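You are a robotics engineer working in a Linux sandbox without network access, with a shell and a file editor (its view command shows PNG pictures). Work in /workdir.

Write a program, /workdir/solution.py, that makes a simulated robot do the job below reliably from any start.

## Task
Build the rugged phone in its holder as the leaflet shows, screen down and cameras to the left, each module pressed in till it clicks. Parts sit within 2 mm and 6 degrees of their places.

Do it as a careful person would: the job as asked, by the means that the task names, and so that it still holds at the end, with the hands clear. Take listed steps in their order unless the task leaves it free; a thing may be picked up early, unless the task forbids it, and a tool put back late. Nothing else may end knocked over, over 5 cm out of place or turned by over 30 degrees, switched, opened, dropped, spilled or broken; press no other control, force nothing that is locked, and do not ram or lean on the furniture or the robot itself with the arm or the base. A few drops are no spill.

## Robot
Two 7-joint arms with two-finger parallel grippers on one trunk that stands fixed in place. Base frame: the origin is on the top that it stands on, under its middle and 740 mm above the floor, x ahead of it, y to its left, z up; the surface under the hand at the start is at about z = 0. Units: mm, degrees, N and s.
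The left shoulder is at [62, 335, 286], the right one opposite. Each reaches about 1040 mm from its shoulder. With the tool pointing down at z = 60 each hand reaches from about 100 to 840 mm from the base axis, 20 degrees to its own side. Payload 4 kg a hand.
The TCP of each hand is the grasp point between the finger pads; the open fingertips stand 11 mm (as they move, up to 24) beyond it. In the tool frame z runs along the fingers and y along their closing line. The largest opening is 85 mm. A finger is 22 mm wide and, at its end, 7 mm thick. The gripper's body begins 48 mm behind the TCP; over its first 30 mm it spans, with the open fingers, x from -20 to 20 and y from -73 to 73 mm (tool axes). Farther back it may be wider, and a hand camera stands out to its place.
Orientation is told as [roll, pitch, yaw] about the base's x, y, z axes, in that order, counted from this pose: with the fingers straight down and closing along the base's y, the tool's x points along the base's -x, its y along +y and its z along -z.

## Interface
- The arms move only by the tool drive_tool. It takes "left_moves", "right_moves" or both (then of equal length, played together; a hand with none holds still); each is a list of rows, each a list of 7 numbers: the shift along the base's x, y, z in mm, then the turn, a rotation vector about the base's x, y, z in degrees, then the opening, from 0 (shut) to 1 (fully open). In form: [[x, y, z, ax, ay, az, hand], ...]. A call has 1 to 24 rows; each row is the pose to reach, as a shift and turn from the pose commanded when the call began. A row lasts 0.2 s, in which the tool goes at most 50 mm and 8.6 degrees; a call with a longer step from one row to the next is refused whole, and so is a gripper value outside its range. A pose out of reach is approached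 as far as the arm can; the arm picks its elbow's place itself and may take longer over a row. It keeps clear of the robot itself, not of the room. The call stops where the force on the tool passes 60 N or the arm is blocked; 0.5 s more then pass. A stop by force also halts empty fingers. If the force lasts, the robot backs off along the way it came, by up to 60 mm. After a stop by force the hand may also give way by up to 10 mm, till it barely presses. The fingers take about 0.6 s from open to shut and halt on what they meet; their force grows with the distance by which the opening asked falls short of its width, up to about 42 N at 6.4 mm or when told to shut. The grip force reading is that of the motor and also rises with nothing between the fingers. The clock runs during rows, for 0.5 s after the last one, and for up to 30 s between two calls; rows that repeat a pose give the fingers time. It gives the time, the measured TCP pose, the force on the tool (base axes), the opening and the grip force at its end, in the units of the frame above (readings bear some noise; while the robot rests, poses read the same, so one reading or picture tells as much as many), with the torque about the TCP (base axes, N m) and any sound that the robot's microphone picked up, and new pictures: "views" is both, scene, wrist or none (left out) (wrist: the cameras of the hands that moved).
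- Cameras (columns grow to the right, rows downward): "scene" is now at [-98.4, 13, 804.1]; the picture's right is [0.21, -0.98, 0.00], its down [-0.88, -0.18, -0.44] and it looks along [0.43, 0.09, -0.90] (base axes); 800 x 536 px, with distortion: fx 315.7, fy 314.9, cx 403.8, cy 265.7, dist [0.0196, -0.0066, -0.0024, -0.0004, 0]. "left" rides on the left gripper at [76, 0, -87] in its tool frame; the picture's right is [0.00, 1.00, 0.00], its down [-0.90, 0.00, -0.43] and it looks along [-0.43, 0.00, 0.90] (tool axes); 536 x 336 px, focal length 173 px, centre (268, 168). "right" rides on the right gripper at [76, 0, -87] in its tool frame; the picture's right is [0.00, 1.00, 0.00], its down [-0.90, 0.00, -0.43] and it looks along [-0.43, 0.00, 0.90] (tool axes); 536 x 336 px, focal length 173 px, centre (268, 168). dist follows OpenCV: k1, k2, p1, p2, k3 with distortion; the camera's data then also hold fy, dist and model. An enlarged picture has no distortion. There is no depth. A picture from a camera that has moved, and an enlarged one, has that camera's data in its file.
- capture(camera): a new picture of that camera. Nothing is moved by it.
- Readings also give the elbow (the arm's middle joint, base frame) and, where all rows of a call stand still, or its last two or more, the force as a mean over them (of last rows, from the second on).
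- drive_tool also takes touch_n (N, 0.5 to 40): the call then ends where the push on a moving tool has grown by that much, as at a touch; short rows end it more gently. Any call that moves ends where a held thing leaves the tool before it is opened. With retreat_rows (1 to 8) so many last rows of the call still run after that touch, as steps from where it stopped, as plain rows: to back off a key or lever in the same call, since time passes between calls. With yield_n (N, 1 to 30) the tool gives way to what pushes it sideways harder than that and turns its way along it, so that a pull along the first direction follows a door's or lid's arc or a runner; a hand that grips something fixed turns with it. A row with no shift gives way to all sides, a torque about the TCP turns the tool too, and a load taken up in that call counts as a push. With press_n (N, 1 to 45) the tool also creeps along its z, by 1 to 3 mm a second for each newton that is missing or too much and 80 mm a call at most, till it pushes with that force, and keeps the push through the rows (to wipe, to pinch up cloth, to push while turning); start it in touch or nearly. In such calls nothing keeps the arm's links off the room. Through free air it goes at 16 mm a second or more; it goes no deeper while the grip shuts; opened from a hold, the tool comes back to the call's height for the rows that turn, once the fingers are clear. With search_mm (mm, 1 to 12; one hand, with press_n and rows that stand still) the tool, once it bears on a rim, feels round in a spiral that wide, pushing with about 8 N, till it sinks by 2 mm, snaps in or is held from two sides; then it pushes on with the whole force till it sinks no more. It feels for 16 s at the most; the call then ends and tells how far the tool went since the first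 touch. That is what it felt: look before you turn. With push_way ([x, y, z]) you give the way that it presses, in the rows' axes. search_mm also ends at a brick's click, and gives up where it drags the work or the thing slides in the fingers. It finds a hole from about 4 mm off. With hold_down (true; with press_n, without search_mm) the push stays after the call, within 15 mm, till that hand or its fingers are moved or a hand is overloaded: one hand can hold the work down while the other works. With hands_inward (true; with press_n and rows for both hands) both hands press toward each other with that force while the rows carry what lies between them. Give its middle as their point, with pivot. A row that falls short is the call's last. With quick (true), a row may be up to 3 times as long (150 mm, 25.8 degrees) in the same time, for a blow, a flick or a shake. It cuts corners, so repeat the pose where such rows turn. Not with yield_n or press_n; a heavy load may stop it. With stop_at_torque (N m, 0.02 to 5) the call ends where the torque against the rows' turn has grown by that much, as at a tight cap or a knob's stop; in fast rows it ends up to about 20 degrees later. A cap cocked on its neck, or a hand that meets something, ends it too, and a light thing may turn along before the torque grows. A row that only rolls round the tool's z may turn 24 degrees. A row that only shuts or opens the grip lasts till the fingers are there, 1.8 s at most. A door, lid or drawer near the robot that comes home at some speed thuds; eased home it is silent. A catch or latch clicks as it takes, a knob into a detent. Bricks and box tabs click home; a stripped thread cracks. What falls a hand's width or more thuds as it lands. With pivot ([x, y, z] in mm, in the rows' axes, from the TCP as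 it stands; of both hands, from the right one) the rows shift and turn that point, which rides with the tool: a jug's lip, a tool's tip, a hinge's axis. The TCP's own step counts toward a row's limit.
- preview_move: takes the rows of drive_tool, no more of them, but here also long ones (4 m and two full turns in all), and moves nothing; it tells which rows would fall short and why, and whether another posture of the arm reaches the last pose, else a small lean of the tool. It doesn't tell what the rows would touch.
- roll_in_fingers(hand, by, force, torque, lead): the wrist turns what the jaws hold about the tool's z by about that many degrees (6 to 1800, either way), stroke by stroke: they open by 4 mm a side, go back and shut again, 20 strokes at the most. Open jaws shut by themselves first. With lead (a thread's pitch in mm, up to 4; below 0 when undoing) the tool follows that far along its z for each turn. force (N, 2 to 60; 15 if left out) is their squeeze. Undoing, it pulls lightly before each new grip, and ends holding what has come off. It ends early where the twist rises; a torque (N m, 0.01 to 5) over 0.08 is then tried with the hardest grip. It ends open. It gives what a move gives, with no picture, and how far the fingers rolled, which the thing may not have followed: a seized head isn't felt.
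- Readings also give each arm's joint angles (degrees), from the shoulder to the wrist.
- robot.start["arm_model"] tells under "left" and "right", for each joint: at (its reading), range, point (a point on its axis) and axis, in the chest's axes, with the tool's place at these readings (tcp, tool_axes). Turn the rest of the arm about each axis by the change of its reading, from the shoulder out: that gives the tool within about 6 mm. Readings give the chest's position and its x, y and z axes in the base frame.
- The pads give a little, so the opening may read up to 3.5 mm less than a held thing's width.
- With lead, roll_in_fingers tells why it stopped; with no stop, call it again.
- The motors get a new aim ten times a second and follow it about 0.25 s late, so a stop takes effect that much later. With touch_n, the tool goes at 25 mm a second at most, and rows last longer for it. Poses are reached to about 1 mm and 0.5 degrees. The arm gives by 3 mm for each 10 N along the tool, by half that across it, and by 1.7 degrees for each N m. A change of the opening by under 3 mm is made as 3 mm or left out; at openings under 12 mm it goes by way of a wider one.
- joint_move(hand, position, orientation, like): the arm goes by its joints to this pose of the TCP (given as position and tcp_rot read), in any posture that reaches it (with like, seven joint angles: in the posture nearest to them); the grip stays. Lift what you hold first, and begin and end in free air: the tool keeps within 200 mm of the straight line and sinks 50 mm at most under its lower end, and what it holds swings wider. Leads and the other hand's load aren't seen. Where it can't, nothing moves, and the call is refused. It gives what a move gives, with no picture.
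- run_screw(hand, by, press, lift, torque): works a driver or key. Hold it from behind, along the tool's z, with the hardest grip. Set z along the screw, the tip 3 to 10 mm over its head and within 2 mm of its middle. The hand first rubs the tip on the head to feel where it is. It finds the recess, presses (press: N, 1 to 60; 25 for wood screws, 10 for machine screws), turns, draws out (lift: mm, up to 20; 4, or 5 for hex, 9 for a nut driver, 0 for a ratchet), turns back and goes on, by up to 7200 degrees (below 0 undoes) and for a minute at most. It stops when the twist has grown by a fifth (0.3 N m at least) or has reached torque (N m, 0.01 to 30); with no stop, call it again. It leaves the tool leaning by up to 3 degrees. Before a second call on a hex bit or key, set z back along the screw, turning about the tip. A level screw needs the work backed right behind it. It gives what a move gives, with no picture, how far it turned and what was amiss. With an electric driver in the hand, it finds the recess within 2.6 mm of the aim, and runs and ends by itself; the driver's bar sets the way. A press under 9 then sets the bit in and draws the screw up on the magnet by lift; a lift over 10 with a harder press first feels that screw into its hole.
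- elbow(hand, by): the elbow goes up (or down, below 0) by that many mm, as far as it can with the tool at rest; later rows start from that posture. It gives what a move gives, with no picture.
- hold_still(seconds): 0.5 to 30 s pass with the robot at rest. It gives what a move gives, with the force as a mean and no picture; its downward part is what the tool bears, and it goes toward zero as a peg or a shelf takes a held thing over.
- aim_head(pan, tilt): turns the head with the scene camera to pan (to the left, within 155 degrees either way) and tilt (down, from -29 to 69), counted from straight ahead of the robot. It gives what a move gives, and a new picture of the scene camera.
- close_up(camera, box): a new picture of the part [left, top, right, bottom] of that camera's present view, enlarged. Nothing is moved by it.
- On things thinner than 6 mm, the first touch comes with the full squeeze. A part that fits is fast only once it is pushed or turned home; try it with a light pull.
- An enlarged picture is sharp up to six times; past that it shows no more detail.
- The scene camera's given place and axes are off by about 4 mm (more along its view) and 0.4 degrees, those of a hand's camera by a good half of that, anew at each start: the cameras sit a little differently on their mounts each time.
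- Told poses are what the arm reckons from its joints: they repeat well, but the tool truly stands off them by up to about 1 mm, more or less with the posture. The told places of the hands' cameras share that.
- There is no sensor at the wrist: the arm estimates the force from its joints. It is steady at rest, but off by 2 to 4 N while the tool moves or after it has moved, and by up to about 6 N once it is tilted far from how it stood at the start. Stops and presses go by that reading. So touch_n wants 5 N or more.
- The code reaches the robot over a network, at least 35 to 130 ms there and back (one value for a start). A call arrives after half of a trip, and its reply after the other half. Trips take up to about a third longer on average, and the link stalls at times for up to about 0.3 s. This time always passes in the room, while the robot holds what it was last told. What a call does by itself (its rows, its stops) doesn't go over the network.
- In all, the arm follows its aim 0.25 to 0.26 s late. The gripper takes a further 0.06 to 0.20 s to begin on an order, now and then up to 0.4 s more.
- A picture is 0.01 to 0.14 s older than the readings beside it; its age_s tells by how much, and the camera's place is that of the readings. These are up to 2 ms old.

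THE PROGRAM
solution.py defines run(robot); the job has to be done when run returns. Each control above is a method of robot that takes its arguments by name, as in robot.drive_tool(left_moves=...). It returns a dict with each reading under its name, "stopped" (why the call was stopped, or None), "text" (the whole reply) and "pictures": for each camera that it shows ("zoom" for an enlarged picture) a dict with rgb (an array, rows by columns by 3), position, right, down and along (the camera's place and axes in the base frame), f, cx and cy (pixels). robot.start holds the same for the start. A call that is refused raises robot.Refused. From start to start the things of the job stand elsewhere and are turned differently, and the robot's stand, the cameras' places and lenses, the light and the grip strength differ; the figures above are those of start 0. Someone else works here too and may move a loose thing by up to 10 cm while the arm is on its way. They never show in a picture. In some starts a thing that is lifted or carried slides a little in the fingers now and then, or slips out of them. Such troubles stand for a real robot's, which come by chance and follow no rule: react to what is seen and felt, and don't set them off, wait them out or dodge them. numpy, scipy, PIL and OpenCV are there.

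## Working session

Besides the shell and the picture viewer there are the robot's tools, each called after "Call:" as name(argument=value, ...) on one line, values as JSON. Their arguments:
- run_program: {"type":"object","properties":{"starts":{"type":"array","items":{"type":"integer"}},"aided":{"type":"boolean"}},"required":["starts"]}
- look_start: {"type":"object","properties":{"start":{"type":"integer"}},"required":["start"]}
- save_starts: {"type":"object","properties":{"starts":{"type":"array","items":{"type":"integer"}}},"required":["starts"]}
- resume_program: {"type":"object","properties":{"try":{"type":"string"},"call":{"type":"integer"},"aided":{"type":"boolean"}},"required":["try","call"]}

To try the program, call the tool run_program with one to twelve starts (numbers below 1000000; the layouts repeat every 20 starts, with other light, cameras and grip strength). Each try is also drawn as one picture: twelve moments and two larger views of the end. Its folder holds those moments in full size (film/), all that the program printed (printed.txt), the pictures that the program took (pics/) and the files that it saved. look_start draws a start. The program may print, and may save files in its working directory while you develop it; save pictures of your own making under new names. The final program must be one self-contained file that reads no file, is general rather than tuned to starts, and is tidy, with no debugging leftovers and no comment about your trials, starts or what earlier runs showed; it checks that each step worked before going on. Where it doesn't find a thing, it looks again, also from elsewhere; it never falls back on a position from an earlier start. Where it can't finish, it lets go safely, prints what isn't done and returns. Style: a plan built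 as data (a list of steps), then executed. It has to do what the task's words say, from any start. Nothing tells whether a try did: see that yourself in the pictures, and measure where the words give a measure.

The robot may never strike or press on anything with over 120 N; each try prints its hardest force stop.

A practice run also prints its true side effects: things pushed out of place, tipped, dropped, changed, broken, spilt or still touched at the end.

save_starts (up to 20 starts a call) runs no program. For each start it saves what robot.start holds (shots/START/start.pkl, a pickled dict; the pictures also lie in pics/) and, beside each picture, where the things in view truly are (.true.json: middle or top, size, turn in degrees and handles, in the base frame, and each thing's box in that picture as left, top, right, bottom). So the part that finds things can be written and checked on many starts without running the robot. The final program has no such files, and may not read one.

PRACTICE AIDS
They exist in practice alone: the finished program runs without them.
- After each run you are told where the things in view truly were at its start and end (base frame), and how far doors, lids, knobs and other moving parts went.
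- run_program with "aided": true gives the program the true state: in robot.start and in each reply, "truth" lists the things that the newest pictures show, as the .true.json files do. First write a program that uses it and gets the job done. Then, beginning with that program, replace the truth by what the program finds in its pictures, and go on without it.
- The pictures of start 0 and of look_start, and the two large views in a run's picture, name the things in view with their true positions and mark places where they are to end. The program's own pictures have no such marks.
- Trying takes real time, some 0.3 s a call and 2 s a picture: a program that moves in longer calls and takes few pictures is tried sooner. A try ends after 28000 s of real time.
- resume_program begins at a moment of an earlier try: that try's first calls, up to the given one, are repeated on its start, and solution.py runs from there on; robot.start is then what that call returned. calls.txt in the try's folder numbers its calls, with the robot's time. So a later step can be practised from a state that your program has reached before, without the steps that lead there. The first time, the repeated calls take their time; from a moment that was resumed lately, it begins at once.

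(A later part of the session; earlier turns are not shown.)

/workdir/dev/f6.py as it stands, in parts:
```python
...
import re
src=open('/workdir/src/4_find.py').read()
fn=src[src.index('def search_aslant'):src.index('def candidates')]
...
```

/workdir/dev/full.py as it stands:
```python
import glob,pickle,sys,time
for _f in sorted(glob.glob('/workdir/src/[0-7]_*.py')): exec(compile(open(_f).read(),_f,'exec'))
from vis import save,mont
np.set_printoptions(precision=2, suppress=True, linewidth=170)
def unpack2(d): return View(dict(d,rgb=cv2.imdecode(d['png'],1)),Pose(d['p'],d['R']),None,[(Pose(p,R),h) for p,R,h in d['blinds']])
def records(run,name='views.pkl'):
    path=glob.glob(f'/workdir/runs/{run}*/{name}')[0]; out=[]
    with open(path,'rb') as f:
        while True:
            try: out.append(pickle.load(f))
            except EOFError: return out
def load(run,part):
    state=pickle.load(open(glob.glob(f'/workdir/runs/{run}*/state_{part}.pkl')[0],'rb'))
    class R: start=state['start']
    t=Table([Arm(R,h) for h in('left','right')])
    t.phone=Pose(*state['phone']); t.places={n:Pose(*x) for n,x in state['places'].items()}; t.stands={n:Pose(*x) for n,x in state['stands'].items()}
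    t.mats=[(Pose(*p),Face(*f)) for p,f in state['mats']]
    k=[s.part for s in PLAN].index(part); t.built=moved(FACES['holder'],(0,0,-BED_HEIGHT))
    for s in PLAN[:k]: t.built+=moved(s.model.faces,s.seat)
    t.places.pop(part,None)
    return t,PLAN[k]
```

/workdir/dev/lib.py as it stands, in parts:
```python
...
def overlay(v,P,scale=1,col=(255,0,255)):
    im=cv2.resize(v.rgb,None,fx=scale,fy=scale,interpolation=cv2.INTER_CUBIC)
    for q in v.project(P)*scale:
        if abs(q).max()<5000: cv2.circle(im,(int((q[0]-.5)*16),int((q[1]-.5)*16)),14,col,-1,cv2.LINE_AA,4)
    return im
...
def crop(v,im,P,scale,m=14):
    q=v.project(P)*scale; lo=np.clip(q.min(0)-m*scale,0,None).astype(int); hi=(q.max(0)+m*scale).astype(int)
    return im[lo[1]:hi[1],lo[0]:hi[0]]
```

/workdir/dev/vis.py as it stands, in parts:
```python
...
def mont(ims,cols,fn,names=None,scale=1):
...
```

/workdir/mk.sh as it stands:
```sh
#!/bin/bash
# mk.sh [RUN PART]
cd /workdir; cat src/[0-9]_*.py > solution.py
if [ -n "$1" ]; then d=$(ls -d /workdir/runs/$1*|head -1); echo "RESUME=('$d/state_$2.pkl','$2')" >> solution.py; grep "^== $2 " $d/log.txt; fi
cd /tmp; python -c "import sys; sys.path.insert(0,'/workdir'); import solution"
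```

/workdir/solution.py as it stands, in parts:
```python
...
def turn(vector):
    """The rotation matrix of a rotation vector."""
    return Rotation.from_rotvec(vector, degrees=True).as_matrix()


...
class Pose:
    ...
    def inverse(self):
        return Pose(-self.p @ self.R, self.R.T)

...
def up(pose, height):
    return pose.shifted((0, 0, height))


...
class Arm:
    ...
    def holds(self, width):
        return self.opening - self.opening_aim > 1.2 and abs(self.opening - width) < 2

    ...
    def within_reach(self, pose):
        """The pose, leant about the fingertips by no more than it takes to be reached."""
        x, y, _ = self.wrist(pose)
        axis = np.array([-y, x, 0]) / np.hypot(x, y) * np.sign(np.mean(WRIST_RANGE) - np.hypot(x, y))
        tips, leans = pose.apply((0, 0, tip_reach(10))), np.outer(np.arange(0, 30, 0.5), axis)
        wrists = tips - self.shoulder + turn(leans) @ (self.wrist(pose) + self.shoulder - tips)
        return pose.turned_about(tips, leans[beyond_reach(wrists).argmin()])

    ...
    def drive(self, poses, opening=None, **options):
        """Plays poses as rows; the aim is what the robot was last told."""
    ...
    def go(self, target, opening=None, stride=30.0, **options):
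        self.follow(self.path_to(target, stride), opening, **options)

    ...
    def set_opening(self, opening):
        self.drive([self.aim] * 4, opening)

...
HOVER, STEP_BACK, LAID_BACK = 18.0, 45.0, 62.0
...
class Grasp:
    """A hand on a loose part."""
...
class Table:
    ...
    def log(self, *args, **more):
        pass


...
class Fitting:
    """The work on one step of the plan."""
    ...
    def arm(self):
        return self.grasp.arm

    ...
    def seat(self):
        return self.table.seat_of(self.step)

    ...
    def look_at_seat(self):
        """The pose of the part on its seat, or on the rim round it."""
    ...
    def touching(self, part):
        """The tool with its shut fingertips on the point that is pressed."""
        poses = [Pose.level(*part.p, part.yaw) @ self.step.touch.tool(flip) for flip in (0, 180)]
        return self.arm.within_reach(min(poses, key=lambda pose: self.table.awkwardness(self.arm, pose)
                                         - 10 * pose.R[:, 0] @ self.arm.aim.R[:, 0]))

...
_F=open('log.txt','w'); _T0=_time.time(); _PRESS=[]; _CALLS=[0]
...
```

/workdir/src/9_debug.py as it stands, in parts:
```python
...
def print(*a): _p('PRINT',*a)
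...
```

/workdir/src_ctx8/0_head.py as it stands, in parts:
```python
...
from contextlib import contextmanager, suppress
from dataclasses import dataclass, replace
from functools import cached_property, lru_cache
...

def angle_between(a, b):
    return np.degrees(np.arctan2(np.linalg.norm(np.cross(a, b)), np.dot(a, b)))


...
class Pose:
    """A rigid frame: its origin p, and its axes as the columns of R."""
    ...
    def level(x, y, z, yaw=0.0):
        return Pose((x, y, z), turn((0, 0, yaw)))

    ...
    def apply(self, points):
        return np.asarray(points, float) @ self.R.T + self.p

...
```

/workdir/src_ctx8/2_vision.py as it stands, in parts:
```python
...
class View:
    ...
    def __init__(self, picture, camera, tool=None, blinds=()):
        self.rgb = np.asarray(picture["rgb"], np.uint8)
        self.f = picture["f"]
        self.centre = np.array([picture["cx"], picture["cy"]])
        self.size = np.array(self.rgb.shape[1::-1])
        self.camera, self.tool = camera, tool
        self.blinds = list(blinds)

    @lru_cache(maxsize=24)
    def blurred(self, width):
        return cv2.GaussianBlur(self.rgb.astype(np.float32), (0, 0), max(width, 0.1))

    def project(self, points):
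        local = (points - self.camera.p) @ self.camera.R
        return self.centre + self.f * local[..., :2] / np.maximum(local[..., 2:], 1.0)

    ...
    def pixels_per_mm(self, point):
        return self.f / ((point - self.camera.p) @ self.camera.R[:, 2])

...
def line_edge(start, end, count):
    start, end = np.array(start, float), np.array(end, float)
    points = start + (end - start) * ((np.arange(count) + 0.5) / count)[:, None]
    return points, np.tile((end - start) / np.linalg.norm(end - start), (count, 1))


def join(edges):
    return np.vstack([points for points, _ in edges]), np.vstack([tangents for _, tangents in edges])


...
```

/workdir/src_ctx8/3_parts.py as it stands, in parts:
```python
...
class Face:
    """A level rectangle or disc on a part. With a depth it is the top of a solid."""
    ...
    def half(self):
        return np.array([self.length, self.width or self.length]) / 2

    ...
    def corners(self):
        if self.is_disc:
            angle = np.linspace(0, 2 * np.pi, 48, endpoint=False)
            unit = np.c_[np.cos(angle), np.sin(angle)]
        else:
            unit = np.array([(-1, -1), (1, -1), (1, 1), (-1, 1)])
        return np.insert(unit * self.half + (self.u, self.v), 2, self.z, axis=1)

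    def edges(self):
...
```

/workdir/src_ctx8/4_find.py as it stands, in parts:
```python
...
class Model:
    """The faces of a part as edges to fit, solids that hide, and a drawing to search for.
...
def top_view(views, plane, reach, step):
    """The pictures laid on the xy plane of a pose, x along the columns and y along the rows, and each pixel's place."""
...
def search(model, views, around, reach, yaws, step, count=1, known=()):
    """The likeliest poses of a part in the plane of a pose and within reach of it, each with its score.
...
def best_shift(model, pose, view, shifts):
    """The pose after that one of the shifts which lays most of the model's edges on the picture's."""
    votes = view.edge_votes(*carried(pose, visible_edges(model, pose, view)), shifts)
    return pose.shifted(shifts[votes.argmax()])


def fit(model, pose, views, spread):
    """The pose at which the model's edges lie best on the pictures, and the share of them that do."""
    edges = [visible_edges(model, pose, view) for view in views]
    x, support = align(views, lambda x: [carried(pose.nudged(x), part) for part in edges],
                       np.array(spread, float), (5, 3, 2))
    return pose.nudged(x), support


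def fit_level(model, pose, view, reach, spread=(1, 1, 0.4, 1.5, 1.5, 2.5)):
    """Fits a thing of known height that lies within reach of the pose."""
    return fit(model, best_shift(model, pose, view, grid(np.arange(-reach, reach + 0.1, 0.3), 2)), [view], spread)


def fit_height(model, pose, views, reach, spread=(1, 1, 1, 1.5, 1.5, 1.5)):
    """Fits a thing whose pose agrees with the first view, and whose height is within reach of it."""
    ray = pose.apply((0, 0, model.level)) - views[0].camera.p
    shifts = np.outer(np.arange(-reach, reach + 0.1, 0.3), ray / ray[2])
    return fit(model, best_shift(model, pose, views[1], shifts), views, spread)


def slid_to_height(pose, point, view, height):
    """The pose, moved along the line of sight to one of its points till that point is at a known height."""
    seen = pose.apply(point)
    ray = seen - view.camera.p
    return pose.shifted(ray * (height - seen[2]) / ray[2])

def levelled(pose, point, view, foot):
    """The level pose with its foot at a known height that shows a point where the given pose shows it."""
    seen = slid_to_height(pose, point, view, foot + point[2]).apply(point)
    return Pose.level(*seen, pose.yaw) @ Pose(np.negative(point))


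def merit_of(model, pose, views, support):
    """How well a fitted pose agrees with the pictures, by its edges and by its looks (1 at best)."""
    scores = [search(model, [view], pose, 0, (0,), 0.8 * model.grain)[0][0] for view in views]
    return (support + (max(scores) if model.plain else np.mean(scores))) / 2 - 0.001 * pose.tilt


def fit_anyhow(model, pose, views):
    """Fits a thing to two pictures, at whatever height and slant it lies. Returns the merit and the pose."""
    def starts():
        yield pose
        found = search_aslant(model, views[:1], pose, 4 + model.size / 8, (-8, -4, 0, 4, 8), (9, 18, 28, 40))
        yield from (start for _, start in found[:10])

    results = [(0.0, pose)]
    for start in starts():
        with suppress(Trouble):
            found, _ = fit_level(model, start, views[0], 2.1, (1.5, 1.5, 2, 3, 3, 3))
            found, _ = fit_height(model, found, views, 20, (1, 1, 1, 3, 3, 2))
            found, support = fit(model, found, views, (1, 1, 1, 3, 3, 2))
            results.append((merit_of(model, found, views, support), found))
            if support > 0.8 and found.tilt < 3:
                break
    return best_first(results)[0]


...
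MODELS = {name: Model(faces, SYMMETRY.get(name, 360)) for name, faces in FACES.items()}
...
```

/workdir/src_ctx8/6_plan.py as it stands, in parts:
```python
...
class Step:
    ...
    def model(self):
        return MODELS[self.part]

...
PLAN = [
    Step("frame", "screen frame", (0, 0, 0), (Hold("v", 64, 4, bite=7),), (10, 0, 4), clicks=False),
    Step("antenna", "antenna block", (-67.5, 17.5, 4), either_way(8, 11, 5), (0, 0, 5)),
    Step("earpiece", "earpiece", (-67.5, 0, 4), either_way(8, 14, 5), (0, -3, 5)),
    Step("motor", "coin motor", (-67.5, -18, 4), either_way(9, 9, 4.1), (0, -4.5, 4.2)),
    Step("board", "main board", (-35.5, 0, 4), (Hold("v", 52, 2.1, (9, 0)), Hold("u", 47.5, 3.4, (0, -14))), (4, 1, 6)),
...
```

```bash
cd /workdir/dev && cat > z1.py <<'E'
import full; from full import *
import collections
R=[r for r in pickle.load(open('/tmp/second.pkl','rb')) if r['nth']==0]
mode=sys.argv[1]
if 'b' in mode:
    for n,m in MODELS.items():
        m.edges=join([m.edges,*[replace(f,z=f.z-f.depth+0.15).edges() for f in m.faces[:1] if f.depth>=2]])
D=collections.defaultdict(list); t0=time.time()
for r in R:
    m=MODELS[r['part']]; V=[unpack2(v) for v in r['views']]
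    merit,p=fit_anyhow(m,Pose(r['first']['p'],r['first']['R']),V)
    D[r['part']].append((p.p[2]-(13 if r['part']!='cover' else 0),p.tilt,merit,int(r['run'][-2:])))
for k,v in D.items():
    v=np.array(v); print('%-9s z %.2f sd %.2f [%.1f %.1f] tilt %.1f max %.1f merit %.2f min %.2f (%d)'%(k,v[:,0].mean(),v[:,0].std(),v[:,0].min(),v[:,0].max(),v[:,1].mean(),v[:,1].max(),v[:,2].mean(),v[:,2].min(),v[v[:,2].argmin(),3]))
print(time.time()-t0)
E
export OMP_NUM_THREADS=1 OPENBLAS_NUM_THREADS=1; python z1.py a > /tmp/za & python z1.py b > /tmp/zb; wait; paste /tmp/za /tmp/zb
```

```text
frame     z 0.35 sd 0.45 [-0.7 1.5] tilt 0.2 max 0.4 merit 0.88 min 0.80 (49)	frame     z 0.36 sd 0.45 [-0.7 1.5] tilt 0.2 max 0.4 merit 0.88 min 0.80 (49)
antenna   z 0.60 sd 0.71 [-0.3 2.8] tilt 0.6 max 1.7 merit 0.86 min 0.76 (55)	antenna   z 0.61 sd 0.67 [-0.3 2.7] tilt 1.3 max 2.0 merit 0.86 min 0.78 (57)
earpiece  z 0.20 sd 0.39 [-0.6 0.7] tilt 0.8 max 2.2 merit 0.92 min 0.87 (55)	earpiece  z 0.21 sd 0.38 [-0.5 0.7] tilt 1.3 max 2.1 merit 0.91 min 0.87 (62)
motor     z 0.47 sd 0.66 [-1.1 1.6] tilt 1.3 max 2.9 merit 0.94 min 0.80 (58)	motor     z 0.49 sd 0.65 [-1.1 1.6] tilt 1.0 max 3.5 merit 0.91 min 0.78 (59)
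board     z 0.03 sd 0.37 [-0.5 0.8] tilt 0.3 max 0.6 merit 0.79 min 0.73 (52)	board     z 0.03 sd 0.37 [-0.5 0.8] tilt 0.3 max 0.6 merit 0.79 min 0.73 (52)
speaker   z 0.58 sd 0.59 [-0.5 2.2] tilt 0.4 max 1.6 merit 0.90 min 0.71 (54)	speaker   z 0.58 sd 0.59 [-0.6 2.2] tilt 0.4 max 1.5 merit 0.90 min 0.86 (57)
charge    z -0.19 sd 0.49 [-1.0 1.2] tilt 0.9 max 2.4 merit 0.74 min 0.00 (63)	charge    z -0.19 sd 0.49 [-1.0 1.2] tilt 0.9 max 2.4 merit 0.74 min 0.00 (63)
card      z 0.23 sd 0.44 [-0.6 1.0] tilt 0.5 max 1.8 merit 0.91 min 0.78 (41)	card      z 0.25 sd 0.43 [-0.5 1.0] tilt 1.1 max 2.6 merit 0.91 min 0.79 (41)
shield    z 0.13 sd 0.67 [-1.0 1.4] tilt 0.8 max 2.0 merit 0.91 min 0.81 (57)	shield    z 0.13 sd 0.63 [-0.9 1.2] tilt 1.2 max 2.3 merit 0.89 min 0.79 (57)
small     z 0.83 sd 0.75 [-1.1 2.5] tilt 0.5 max 1.5 merit 0.86 min 0.71 (61)	small     z 0.84 sd 0.72 [-1.0 2.5] tilt 1.2 max 2.9 merit 0.86 min 0.71 (61)
medium    z 0.31 sd 0.75 [-0.9 1.6] tilt 1.2 max 1.9 merit 0.86 min 0.73 (57)	medium    z 0.36 sd 0.72 [-0.8 1.6] tilt 1.2 max 2.2 merit 0.85 min 0.73 (57)
large     z 0.41 sd 0.33 [-0.2 1.0] tilt 0.8 max 1.4 merit 0.87 min 0.78 (46)	large     z 0.45 sd 0.32 [-0.1 1.0] tilt 1.3 max 2.8 merit 0.87 min 0.79 (46)
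cell      z 0.29 sd 0.49 [-0.3 1.5] tilt 0.6 max 1.2 merit 0.75 min 0.66 (47)	cell      z 0.27 sd 0.49 [-0.4 1.5] tilt 0.5 max 1.4 merit 0.74 min 0.65 (47)
ribbon    z 0.47 sd 0.56 [-0.4 1.4] tilt 0.5 max 1.0 merit 0.90 min 0.82 (55)	ribbon    z 0.47 sd 0.56 [-0.4 1.4] tilt 0.5 max 1.0 merit 0.90 min 0.82 (55)
link      z 0.13 sd 0.85 [-1.4 1.5] tilt 0.9 max 2.3 merit 0.89 min 0.80 (59)	link      z 0.13 sd 0.85 [-1.4 1.5] tilt 0.9 max 2.3 merit 0.89 min 0.80 (59)
coil      z 0.39 sd 0.53 [-0.4 1.4] tilt 0.5 max 0.9 merit 0.87 min 0.78 (49)	coil      z 0.42 sd 0.52 [-0.4 1.3] tilt 0.4 max 0.8 merit 0.87 min 0.80 (49)
cover     z 0.48 sd 0.44 [-0.2 1.5] tilt 0.3 max 0.7 merit 0.72 min 0.68 (59)	cover     z 0.45 sd 0.38 [-0.2 1.5] tilt 0.3 max 1.1 merit 0.71 min 0.68 (59)
grip      z 0.89 sd 1.00 [-2.3 2.0] tilt 0.9 max 6.9 merit 0.93 min 0.69 (59)	grip      z 0.92 sd 0.92 [-2.1 1.9] tilt 1.0 max 7.5 merit 0.92 min 0.69 (59)
reader    z -0.07 sd 0.65 [-1.3 1.1] tilt 1.0 max 2.0 merit 0.92 min 0.84 (52)	reader    z -0.04 sd 0.64 [-1.2 1.1] tilt 0.8 max 2.3 merit 0.88 min 0.81 (47)
window    z 0.68 sd 0.56 [-0.1 1.9] tilt 0.5 max 1.0 merit 0.94 min 0.87 (53)	window    z 0.67 sd 0.54 [-0.1 1.9] tilt 0.7 max 2.1 merit 0.94 min 0.87 (53)
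225.87932181358337	235.15030169487
```

```bash
cd /workdir && grep " phone " runs/038_start59/log.txt | grep -v survey | cut -c1-80 | head -22; cd dev; cat > z2.py <<'E'
import full; from full import *
R=[r for r in pickle.load(open('/tmp/second.pkl','rb')) if r['part']=='grip' and r['run'][-2:]=='59']
ims=[]
for r in R[:1]:
    m=MODELS[r['part']]; V=[unpack2(v) for v in r['views']]; p0=Pose(r['first']['p'],r['first']['R'])
    print([v.camera.p for v in V],[v.pixels_per_mm(p0.p) for v in V])
    for sp in (3,1,0.3):
        p,s=fit_level(m,p0,V[0],2.1,(1.5,1.5,2,sp,sp,3)); print(p.p,p.tilt,s)
        p,s=fit_height(m,p,V,20,(1,1,1,sp,sp,2)); print(p.p,p.tilt,s)
        p,s=fit(m,p,V,(1,1,1,sp,sp,2)); print(p.p,p.tilt,s,merit_of(m,p,V,s))
        if sp!=1: ims+=[crop(v,overlay(v,p.apply(m.edges[0]),2),m.corners(p),2,22) for v in V]
mont(ims,4,'../pics/a.png')
E
python z2.py
```

```text
78 frame phone r (371.3 -20.3 19.65 y-89.6 t0.2) s=0.98  
132 antenna phone l (373.3 -19.4 20.32 y-90.0 t0.1) s=0.98  
181 earpiece phone l (373.5 -19.4 20.32 y-90.1 t0.2) s=0.97  
253 motor phone r (372.2 -20.7 20.51 y-89.6 t0.2) s=0.83  
325 board phone l (373.1 -19.4 20.45 y-90.3 t0.2) s=0.88  
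392 speaker phone r (371.2 -20.8 20.04 y-89.6 t0.3) s=0.76  
451 charge phone l (373.7 -20.1 20.30 y-90.0 t0.2) s=0.85  
556 card phone r (372.1 -20.8 20.37 y-89.6 t0.2) s=0.83  
614 shield phone l (373.6 -20.0 20.14 y-90.0 t0.2) s=0.83  
665 small phone l (373.2 -20.1 20.09 y-90.0 t0.3) s=0.80  
726 medium phone r (372.4 -21.2 19.62 y-90.1 t0.6) s=0.69  
786 large phone r (372.3 -21.0 20.09 y-89.6 t0.4) s=0.83  
883 cell phone l (373.3 -19.9 20.02 y-90.1 t0.1) s=0.79  
972 ribbon phone r (371.5 -20.8 19.98 y-89.6 t0.6) s=0.79  
1026 link phone r (371.4 -20.8 20.22 y-89.8 t0.3) s=0.70  
1090 coil phone l (373.1 -19.9 19.99 y-89.8 t0.8) s=0.78  
1160 cover phone r (371.2 -20.9 19.89 y-89.4 t0.5) s=0.75  
1232 grip phone r (371.4 -20.5 20.78 y-89.9 t0.4) s=0.71  
1326 reader phone r (371.5 -20.5 20.75 y-89.6 t0.4) s=0.77  
1382 window phone r (372.0 -20.7 21.00 y-89.6 t0.6) s=0.82  
[array([ 341.76, -283.81,  155.1 ]), array([ 320.56, -241.41,  147.  ])] [np.float64(4.188234010973913), np.float64(4.730504563804622)]
[ 359.29 -308.     14.89] 0.9952400198433535 1.0
[ 361.05 -310.21    6.24] 6.167503782466934 0.4357142857142857
[ 360.91 -309.96    7.07] 6.394772643985618 0.44642857142857145 0.6568774762031584Traceback (most recent call last):
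  File "/workdir/dev/z2.py", line 11, in <module>
    if sp!=1: ims+=[crop(v,overlay(v,p.apply(m.edges[0]),2),m.corners(p),2,22) for v in V]
                    ^^^^
NameError: name 'crop' is not defined
```

View /workdir/pics/a.png

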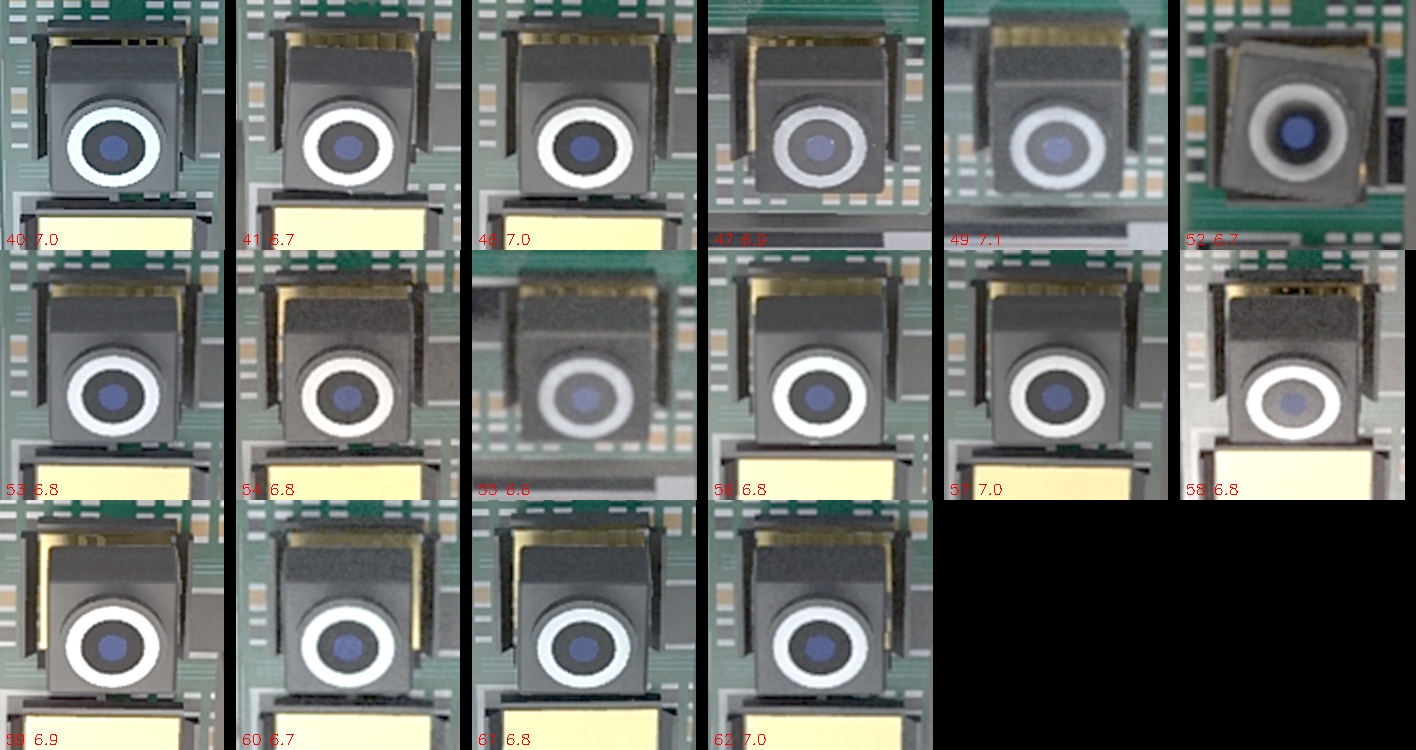

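```bash
cd /workdir && cat > /tmp/ed.py <<'E'
def sub(f,a,b):
    p='/workdir/src/'+f; s=open(p).read()
    assert s.count(a)==1,(f,a,s.count(a))
    open(p,'w').write(s.replace(a,b))
E
cp /tmp/ed.py dev/ed.py; cd dev; python - <<'E'
from ed import sub
sub('0_head.py','from dataclasses','from copy import copy\nfrom dataclasses')
sub('2_vision.py','''        self.blinds = list(blinds)

    @lru_cache(maxsize=24)
    def blurred(self, width):
        return cv2.GaussianBlur(self.rgb.astype(np.float32), (0, 0), max(width, 0.1))
''','''        self.blinds, self.blurs = list(blinds), {}

    def shifted(self, by):
        other = copy(self)
        other.camera = self.camera.shifted(by)
        return other

    def blurred(self, width):
        if width not in self.blurs:
            self.blurs[width] = cv2.GaussianBlur(self.rgb.astype(np.float32), (0, 0), max(width, 0.1))
        return self.blurs[width]
''')
sub('4_find.py','''    """Fits a thing whose pose agrees with the first view, and whose height is within reach of it."""
    ray = pose.apply((0, 0, model.level)) - views[0].camera.p
    shifts = np.outer(np.arange(-reach, reach + 0.1, 0.3), ray / ray[2])
    return fit(model, best_shift(model, pose, views[1], shifts), views, spread)
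''','''    """Fits a thing whose pose agrees with the first view, and whose height is within reach of it.

    The two lines of sight may miss each other a little; the second one is then believed.
    """
    first, second = (pose.apply((0, 0, model.level)) - view.camera.p for view in views)
    aside = unit(np.cross(first, second))
    steps = np.array(list(product(np.arange(-reach, reach + 0.1, 0.3), np.arange(-0.75, 0.8, 0.15))))
    found = best_shift(model, pose, views[1], steps @ [first / first[2], aside])
    views = [views[0].shifted((found.p - pose.p) @ aside * aside), views[1]]
    return fit(model, fit(model, found, views, spread)[0], views, spread)
''')
sub('4_find.py','''            found, _ = fit_height(model, found, views, 20, (1, 1, 1, 3, 3, 2))
            found, support = fit(model, found, views, (1, 1, 1, 3, 3, 2))
''','''            found, support = fit_height(model, found, views, 20, (1, 1, 1, 3, 3, 2))
''')
sub('4_find.py','views, reach, spread=(1, 1, 1, 1.5, 1.5, 1.5)):','views, reach, spread):')
sub('0_head.py','''def angle_between''','''def unit(vector):
    return vector / np.linalg.norm(vector)


def angle_between''')
sub('3_parts.py','''            unit = np.c_[np.cos(angle), np.sin(angle)]
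        else:
            unit = np.array([(-1, -1), (1, -1), (1, 1), (-1, 1)])
        return np.insert(unit * self.half''','''            shape = np.c_[np.cos(angle), np.sin(angle)]
        else:
            shape = np.array([(-1, -1), (1, -1), (1, 1), (-1, 1)])
        return np.insert(shape * self.half''')
sub('2_vision.py','np.tile((end - start) / np.linalg.norm(end - start), (count, 1))','np.tile(unit(end - start), (count, 1))')
E
cat >> full.py <<'E'
def overlay(v,P,scale=1,col=(255,0,255)):
    im=cv2.resize(v.rgb,None,fx=scale,fy=scale,interpolation=cv2.INTER_CUBIC)
    for q in v.project(P)*scale:
        if abs(q).max()<5000: cv2.circle(im,(int((q[0]-.5)*16),int((q[1]-.5)*16)),14,col,-1,cv2.LINE_AA,4)
    return im
def crop(v,im,P,scale,m=14):
    q=v.project(P)*scale; lo=np.clip(q.min(0)-m*scale,0,None).astype(int); hi=(q.max(0)+m*scale).astype(int)
    return im[lo[1]:hi[1],lo[0]:hi[0]]
E
cat > z3.py <<'E'
import full; from full import *
import collections
R=pickle.load(open('/tmp/phone.pkl','rb')); D=collections.defaultdict(list); S={s.part:s for s in PLAN}
for r in R:
    m=Model([Face(*f) for f in r['faces']]); V=[unpack2(v) for v in r['views']]; old=Pose(r['p'],r['R'])
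    start=Pose.level(*old.p[:2]+0.5,20,old.yaw)
    pose,_=fit_level(m,start,V[0],3,(1,1,0.6,0.3,0.3,1)); pose,s=fit_height(m,pose,V,2,(1,1,1,0.3,0.3,1))
    a,b=(levelled(p,S[r['part']].seat,V[0],20).apply(S[r['part']].seat) for p in(old,pose))
    D[r['part']].append((r['support'],s,np.linalg.norm(a-b),old.p[2],pose.p[2]))
for k,v in D.items():
    v=np.array(v); print('%-9s old %.2f min %.2f new %.2f min %.2f moved %.2f max %.2f zsd %.2f %.2f'%(k,v[:,0].mean(),v[:,0].min(),v[:,1].mean(),v[:,1].min(),v[:,2].mean(),v[:,2].max(),v[:,3].std(),v[:,4].std()))
E
export OMP_NUM_THREADS=1 OPENBLAS_NUM_THREADS=1; python z1.py a > /tmp/zb & python z3.py > /tmp/zc; wait; paste /tmp/zb /tmp/zc
```

```text
frame     z 0.35 sd 0.45 [-0.7 1.5] tilt 0.2 max 0.4 merit 0.88 min 0.80 (49)	frame     old 0.97 min 0.92 new 0.98 min 0.90 moved 0.12 max 0.30 zsd 0.35 0.37
antenna   z 0.62 sd 0.74 [-0.3 3.0] tilt 0.6 max 1.5 merit 0.90 min 0.84 (61)	antenna   old 0.97 min 0.86 new 0.98 min 0.94 moved 0.07 max 0.24 zsd 0.40 0.40
earpiece  z 0.20 sd 0.40 [-0.7 0.7] tilt 0.7 max 1.3 merit 0.95 min 0.92 (59)	earpiece  old 0.96 min 0.87 new 0.97 min 0.94 moved 0.05 max 0.14 zsd 0.23 0.23
motor     z 0.49 sd 0.65 [-1.1 1.6] tilt 1.2 max 2.9 merit 0.98 min 0.97 (57)	motor     old 0.93 min 0.83 new 0.94 min 0.88 moved 0.06 max 0.21 zsd 0.28 0.26
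board     z 0.03 sd 0.37 [-0.5 0.8] tilt 0.3 max 0.6 merit 0.80 min 0.74 (47)	board     old 0.87 min 0.74 new 0.87 min 0.78 moved 0.12 max 0.33 zsd 0.46 0.46
speaker   z 0.58 sd 0.62 [-0.8 2.2] tilt 0.4 max 1.6 merit 0.92 min 0.75 (54)	speaker   old 0.80 min 0.75 new 0.80 min 0.75 moved 0.08 max 0.19 zsd 0.36 0.38
charge    z -0.22 sd 0.52 [-1.0 1.3] tilt 0.9 max 2.0 merit 0.76 min 0.00 (63)	charge    old 0.82 min 0.68 new 0.84 min 0.73 moved 0.10 max 0.32 zsd 0.40 0.42
card      z 0.25 sd 0.43 [-0.5 1.0] tilt 0.4 max 1.4 merit 0.94 min 0.88 (54)	card      old 0.83 min 0.76 new 0.84 min 0.76 moved 0.07 max 0.22 zsd 0.18 0.18
shield    z 0.13 sd 0.68 [-1.0 1.6] tilt 0.8 max 2.0 merit 0.93 min 0.90 (59)	shield    old 0.79 min 0.70 new 0.79 min 0.72 moved 0.11 max 0.44 zsd 0.40 0.44
small     z 0.79 sd 0.71 [-1.1 2.4] tilt 0.4 max 0.9 merit 0.90 min 0.85 (58)	small     old 0.79 min 0.76 new 0.80 min 0.76 moved 0.06 max 0.21 zsd 0.51 0.52
medium    z 0.32 sd 0.74 [-0.8 1.6] tilt 1.2 max 2.3 merit 0.89 min 0.75 (57)	medium    old 0.79 min 0.69 new 0.79 min 0.71 moved 0.09 max 0.27 zsd 0.42 0.41
large     z 0.41 sd 0.33 [-0.2 1.0] tilt 0.7 max 1.4 merit 0.90 min 0.81 (41)	large     old 0.83 min 0.78 new 0.83 min 0.78 moved 0.06 max 0.14 zsd 0.27 0.28
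cell      z 0.25 sd 0.49 [-0.3 1.6] tilt 0.6 max 1.2 merit 0.77 min 0.72 (52)	cell      old 0.78 min 0.71 new 0.78 min 0.71 moved 0.08 max 0.18 zsd 0.40 0.39
ribbon    z 0.46 sd 0.58 [-0.5 1.4] tilt 0.4 max 1.0 merit 0.90 min 0.88 (60)	ribbon    old 0.78 min 0.71 new 0.79 min 0.71 moved 0.09 max 0.21 zsd 0.38 0.39
link      z 0.12 sd 0.82 [-1.4 1.5] tilt 0.8 max 1.8 merit 0.93 min 0.91 (56)	link      old 0.79 min 0.70 new 0.80 min 0.73 moved 0.08 max 0.38 zsd 0.37 0.36
coil      z 0.45 sd 0.53 [-0.3 1.4] tilt 0.4 max 0.9 merit 0.91 min 0.87 (62)	coil      old 0.78 min 0.70 new 0.79 min 0.70 moved 0.09 max 0.35 zsd 0.35 0.33
cover     z 0.49 sd 0.40 [-0.2 1.5] tilt 0.3 max 0.9 merit 0.72 min 0.68 (59)	cover     old 0.77 min 0.69 new 0.77 min 0.69 moved 0.08 max 0.25 zsd 0.25 0.26
grip      z 1.13 sd 0.57 [0.0 2.0] tilt 0.5 max 0.9 merit 0.95 min 0.89 (61)	grip      old 0.84 min 0.71 new 0.85 min 0.74 moved 0.14 max 0.69 zsd 0.37 0.39
reader    z -0.06 sd 0.65 [-1.3 1.1] tilt 0.8 max 1.8 merit 0.97 min 0.97 (40)	reader    old 0.91 min 0.77 new 0.92 min 0.88 moved 0.09 max 0.31 zsd 0.32 0.32
window    z 0.70 sd 0.56 [-0.2 2.0] tilt 0.5 max 0.7 merit 0.95 min 0.87 (53)	window    old 0.86 min 0.82 new 0.87 min 0.80 moved 0.07 max 0.14 zsd 0.37 0.36
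77.05441093444824	
```

```bash
cd /workdir/dev && cat > z4.py <<'E'
import full; from full import *
R=[r for r in pickle.load(open('/tmp/second.pkl','rb')) if r['nth']==0]
ims=[];names=[]
for part,runs in (('cover',('59','40')),('cell',('52','40')),('charge',('63','40'))):
    m=MODELS[part]; out=[]
    for r in R:
        if r['part']!=part: continue
        V=[unpack2(v) for v in r['views']]; p=Pose(r['p'],r['R'])
        if r['run'][-2:]=='63' and part=='charge': p=load(r['run'],'charge')[0].stands['charge']
        sc=[search(m,[v],p,0,(0,),0.8*m.grain)[0][0] for v in V]; m.plain=True; sh=[search(m,[v],p,0,(0,),0.8*m.grain)[0][0] for v in V]; m.plain=False
        out.append((2*sc[0]-sh[0],2*sc[1]-sh[1],*sh))
        if r['run'][-2:] in runs:
            for v in V:
                st=(m.half.max()+8)/180; ims.append(top_view([v],p@Pose((0,0,m.level)),m.half+8,st)[0][::-1].astype(np.uint8)); names.append(r['run'][-2:])
    out=np.array(out); print(part,'colour,colour,shape,shape mean',out.mean(0),'min',out.min(0))
mont(ims,4,'../pics/a.png',names)
E
python z4.py
```

```text
cover colour,colour,shape,shape mean [0.49 0.51 0.58 0.62] min [0.29 0.45 0.51 0.57]
cell colour,colour,shape,shape mean [0.55 0.79 0.64 0.68] min [0.32 0.75 0.6  0.65]
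charge colour,colour,shape,shape mean [0.77 0.65 0.7  0.66] min [0.31 0.4  0.36 0.37]
```

View /workdir/pics/a.png

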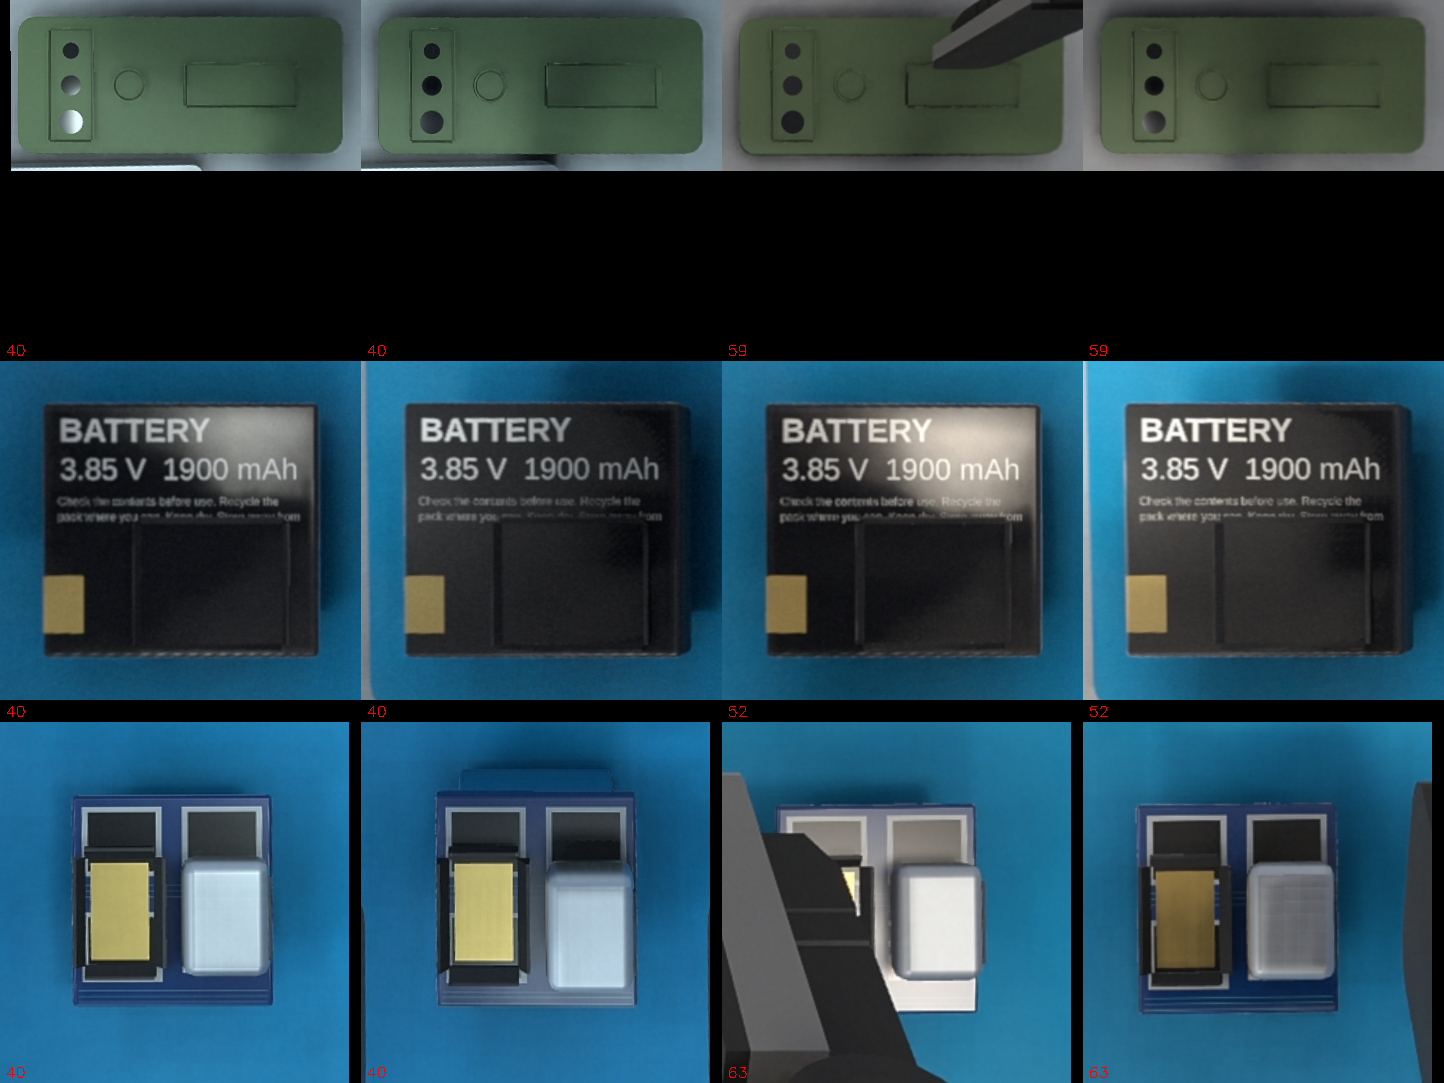

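```bash
cd /workdir && for s in 48 50; do python dev/ev.py 035_start$s charge | grep "seated\|press\|down\|gripped"; done; sed -n 292,312p runs/038_start59/calls.txt | tr '\n' ';'; cat exp/grips.py | head -30
```

```text
423 charge gripped l  [0.05 0.18 22.40 | t0.2] u 0 31 w20.8 g18 F[-1  0 -1]
441 charge down l  [0.04 0.12 0.08 | -0.1 0.2 -0.1] 4.48 w20.8 g17 F[ 0  0 -1]
444 charge seated l (384.8 -78.6 25.00 y-93.8 t0.2) s=0.87 [-0.47 -0.85 1.00 | -0.2 -0.0 -3.7] 
450 charge seated l (385.4 -78.6 25.00 y-89.9 t0.2) s=0.86 [-0.50 -0.22 1.00 | 0.2 -0.1 0.3] 
charge press [0.6 0.8] -1.5:8 -1.4:12 -1.1:18 -1.0:23 -0.8:29 -0.8:35 -0.7:40 -0.6:46 0.2:50snap 
429 charge gripped l  [-0.08 -0.29 21.90 | t0.2] u 0 31 w20.8 g17 F[0 2 1]
447 charge down l  [-0.13 -0.24 -0.31 | 0.0 0.2 0.1] 4.99 w20.8 g17 F[0 2 0]
451 charge seated l (386.0 -79.7 25.00 y-88.9 t0.4) s=0.86 [0.59 -0.13 1.00 | -0.3 0.3 0.9] 
charge press [0.4 0.2] -1.4:6 -1.2:12 -1.0:17 -0.9:23 -0.7:28 -0.7:34 -0.6:39 -0.5:45 0.4:47snap 
292 468.6 s drive_tool;293 473.3 s drive_tool;294 477.9 s drive_tool;295 480.7 s drive_tool;296 480.8 s close_up;297 482.0 s drive_tool;298 483.0 s drive_tool;299 484.4 s drive_tool;300 486.5 s drive_tool;301 486.6 s close_up;302 488.2 s drive_tool;303 489.7 s drive_tool;304 489.8 s close_up;305 490.9 s drive_tool;306 491.9 s drive_tool;307 492.9 s drive_tool;308 493.9 s drive_tool;309 494.9 s drive_tool;310 495.9 s drive_tool;311 496.9 s drive_tool;312 498.0 s drive_tool;
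def _pick(self,part):
    arm,hold=self.arm,self.grasp.hold; tool=part@self.grasp.tool
    arm.go(up(tool,10),self.grasp.opening); arm.go(tool); arm.settle(tool)
    g=lambda:'%.1f:%.0f'%(arm.opening,arm.reading[arm.side+'_finger_force'])
    for near,sq in TRIALS:
        out=[]
        for k in range(N):
            arm.set_opening(hold.width+7); arm.go(tool); arm.set_opening(hold.width+near)
            try: arm.set_opening(hold.width-sq); out.append(g())
            except Trouble:
                s='STOP '+g()
                try: arm.set_opening(hold.width-sq); s+=' -> '+g()
                except Trouble: s+=' -> STOP '+g()
                out.append(s)
        _p('TRIAL',self.step.part,arm.side,near,sq,' '.join(out))
    arm.set_opening(hold.width+7); arm.go(up(tool,10)); _pick0(self,part)
_pick0=Fitting.pick; Fitting.pick=_pick
```

```bash
cd /workdir && cat > exp/press.py <<'E'
def _co(self):
    t=self.table; t.phone=Pose.level(*PHONE); arm=t.arms[HAND]
    self.grasp=Grasp(arm,self.step.holds[0],0,0); arm.opening_aim=26
    self.look_at_seat()
    touch=self.touching(self.seat@Pose(OFF))
    arm.go(arm.within_reach(up(touch,12)),0); arm.go(up(touch,3)); rest=arm.push
    for depth in (3,6,9,12,15,18,21,24,27):
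        arm.drive([up(touch,-depth)]*2); t.log("press",self.step,arm,extra=(touch.inverse()@arm.pose,arm.push-rest))
        if arm.clicked: break
        if depth in WIGGLE:
            arm.drive([up(touch,-depth).shifted(AMP*turn((0,0,a))[:,0]) for a in range(0,361,45)]+[up(touch,-depth)]*2); _F.write('W'); t.log("press",self.step,arm,extra=(touch.inverse()@arm.pose,arm.push-rest))
        if arm.clicked: break
    arm.go(arm.within_reach(up(touch,HOVER)),stride=5); arm.set_opening(30); self.look_at_seat()
    raise SystemExit
Fitting.carry_out=_co
_r2=run
def run(robot):
    try: _r2(robot)
    except SystemExit: pass
PHONE=(373.7,-20.1,20,-90); HAND=0; OFF=(0,0,0); WIGGLE=(); AMP=2
E
./mk.sh 038_start59 charge; cat exp/press.py >> solution.py; echo "GUESS=(386,-78,25,-90); WIGGLE=(12,18)" >> solution.py
```

```text
== charge call 271 real 614
```

Call:
resume_program(try="038_start59", call=304)

```text
start 59: the program ran to its end; ended at 512 s after 17 calls; force stops 0; side effects: none; picture: runs/040_start59/film.png
truly, at the start (base frame, mm): screen frame middle [234.0, 30.0, 16.0], turned -84.0 degrees; earpiece middle [302.0, 348.0, 16.0], turned -91.0 degrees; antenna block middle [369.0, 303.0, 16.0], turned -91.0 degrees; main board middle [272.0, -240.0, 16.0], turned -60.0 degrees; charge board middle [363.0, 355.0, 16.0], turned -80.0 degrees; loudspeaker middle [256.0, 186.0, 16.0], turned -83.0 degrees; copper shield middle [374.0, 251.0, 15.0], turned -86.0 degrees; card module middle [251.0, 238.0, 15.0], turned -79.0 degrees; large camera middle [307.0, 296.0, 17.0], turned -85.0 degrees; medium camera middle [240.0, 342.0, 16.0], turned -91.0 degrees; small camera middle [380.0, 199.0, 16.0], turned -84.0 degrees; phone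 cell middle [199.0, -281.0, 17.0], turned -61.0 degrees; charging coil middle [233.0, -349.0, 14.0], turned -58.0 degrees; red power link middle [313.0, 239.0, 17.0], turned -84.0 degrees; orange bridge ribbon middle [316.0, -334.0, 17.0], turned -62.0 degrees; green back cover middle [485.0, -42.0, 7.0], turned -97.0 degrees
truly, at the end (base frame, mm): screen frame middle [373.0, -20.0, 23.0], turned -90.0 degrees; earpiece middle [373.0, 47.0, 27.0], turned -90.0 degrees; antenna block middle [391.0, 47.0, 27.0], turned -90.0 degrees; main board middle [373.0, 15.0, 27.0], turned -90.0 degrees; charge board middle [386.0, -79.0, 28.0], turned -89.0 degrees; loudspeaker middle [360.0, -79.0, 27.0], turned -90.0 degrees; copper shield middle [374.0, 251.0, 15.0], turned -86.0 degrees; card module middle [251.0, 238.0, 15.0], turned -79.0 degrees; large camera middle [307.0, 296.0, 17.0], turned -85.0 degrees; medium camera middle [240.0, 342.0, 16.0], turned -91.0 degrees; small camera middle [380.0, 199.0, 16.0], turned -84.0 degrees; phone cell middle [199.0, -281.0, 17.0], turned -61.0 degrees; charging coil middle [233.0, -349.0, 14.0], turned -58.0 degrees; red power link middle [313.0, 239.0, 17.0], turned -84.0 degrees; orange bridge ribbon middle [316.0, -334.0, 17.0], turned -62.0 degrees; green back cover middle [485.0, -42.0, 7.0], turned -97.0 degrees
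```

```bash
cd /workdir && cat $(ls -d runs/*|tail -1)/log.txt | cut -c1-250
```

```text
== charge call 271 real 336
490 charge seated l (386.7 -77.9 25.00 y-89.0 t0.6) s=0.93 [-0.72 -0.00 1.00 | 0.4 0.5 1.0] 
charge press [0.9 0.8] -1.0:7 -0.9:12 -0.7:17 -0.6:23 W-0.6:23 -0.5:28 -0.5:34 W-0.5:34 -0.3:38 -0.3:43 -0.2:49 
511 charge seated l (386.6 -78.6 25.00 y-89.3 t0.9) s=0.94 [-0.05 -0.13 1.00 | 0.8 -0.4 0.7] 
```

```bash
cd /workdir && ./mk.sh 038_start59 charge; cat exp/press.py >> solution.py; echo "GUESS=(386,-78,25,-90); OFF=(-6,0,0)" >> solution.py
```

```text
== charge call 271 real 614
```

Call:
resume_program(try="038_start59", call=304)

```text
start 59: the program ran to its end; ended at 505 s after 14 calls; force stops 0; side effects: none; picture: runs/041_start59/film.png
truly, at the start (base frame, mm): screen frame middle [234.0, 30.0, 16.0], turned -84.0 degrees; earpiece middle [302.0, 348.0, 16.0], turned -91.0 degrees; antenna block middle [369.0, 303.0, 16.0], turned -91.0 degrees; main board middle [272.0, -240.0, 16.0], turned -60.0 degrees; charge board middle [363.0, 355.0, 16.0], turned -80.0 degrees; loudspeaker middle [256.0, 186.0, 16.0], turned -83.0 degrees; copper shield middle [374.0, 251.0, 15.0], turned -86.0 degrees; card module middle [251.0, 238.0, 15.0], turned -79.0 degrees; large camera middle [307.0, 296.0, 17.0], turned -85.0 degrees; medium camera middle [240.0, 342.0, 16.0], turned -91.0 degrees; small camera middle [380.0, 199.0, 16.0], turned -84.0 degrees; phone cell middle [199.0, -281.0, 17.0], turned -61.0 degrees; charging coil middle [233.0, -349.0, 14.0], turned -58.0 degrees; red power link middle [313.0, 239.0, 17.0], turned -84.0 degrees; orange bridge ribbon middle [316.0, -334.0, 17.0], turned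 -62.0 degrees; green back cover middle [485.0, -42.0, 7.0], turned -97.0 degrees
truly, at the end (base frame, mm): screen frame middle [373.0, -20.0, 23.0], turned -90.0 degrees; vibration coin motor middle [355.0, 47.0, 26.0], turned -97.0 degrees; earpiece middle [373.0, 47.0, 27.0], turned -90.0 degrees; antenna block middle [391.0, 47.0, 27.0], turned -90.0 degrees; main board middle [373.0, 15.0, 27.0], turned -90.0 degrees; charge board middle [386.0, -79.0, 27.0], turned -89.0 degrees; loudspeaker middle [360.0, -79.0, 27.0], turned -90.0 degrees; copper shield middle [374.0, 251.0, 15.0], turned -86.0 degrees; card module middle [251.0, 238.0, 15.0], turned -79.0 degrees; large camera middle [307.0, 296.0, 17.0], turned -85.0 degrees; medium camera middle [240.0, 342.0, 16.0], turned -91.0 degrees; phone cell middle [199.0, -281.0, 17.0], turned -61.0 degrees; charging coil middle [233.0, -349.0, 14.0], turned -58.0 degrees; red power link middle [313.0, 239.0, 17.0], turned -84.0 degrees; orange bridge ribbon middle [316.0, -334.0, 17.0], turned -62.0 degrees; green back cover middle [485.0, -42.0, 7.0], turned -97.0 degrees
```

```bash
cd /workdir && cat $(ls -d runs/*|tail -1)/log.txt | cut -c1-250
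```

```text
== charge call 271 real 0
490 charge seated l (386.8 -78.1 25.00 y-88.6 t0.6) s=0.92 [-0.50 0.10 1.00 | 0.5 -0.2 1.4] 
charge press [0.6 1.4] -0.8:7 -0.6:11 -0.4:17 -0.2:21 0.0:26 0.2:32 0.6:38 
HEARD snap call 282 ['run', '<lambda>', '_co', 'drive']
charge press [0.5 1.2] 1.7:42snap 
504 charge seated l (387.1 -78.6 25.00 y-90.3 t2.6) s=0.86 [0.00 0.41 1.00 | 1.3 2.3 -0.3] 
```

```bash
cd /workdir && ./mk.sh 038_start59 charge; cat exp/press.py >> solution.py; echo "GUESS=(386,-78,25,-90); OFF=(-11.5,0,-2.1)" >> solution.py
```

```text
== charge call 271 real 614
```

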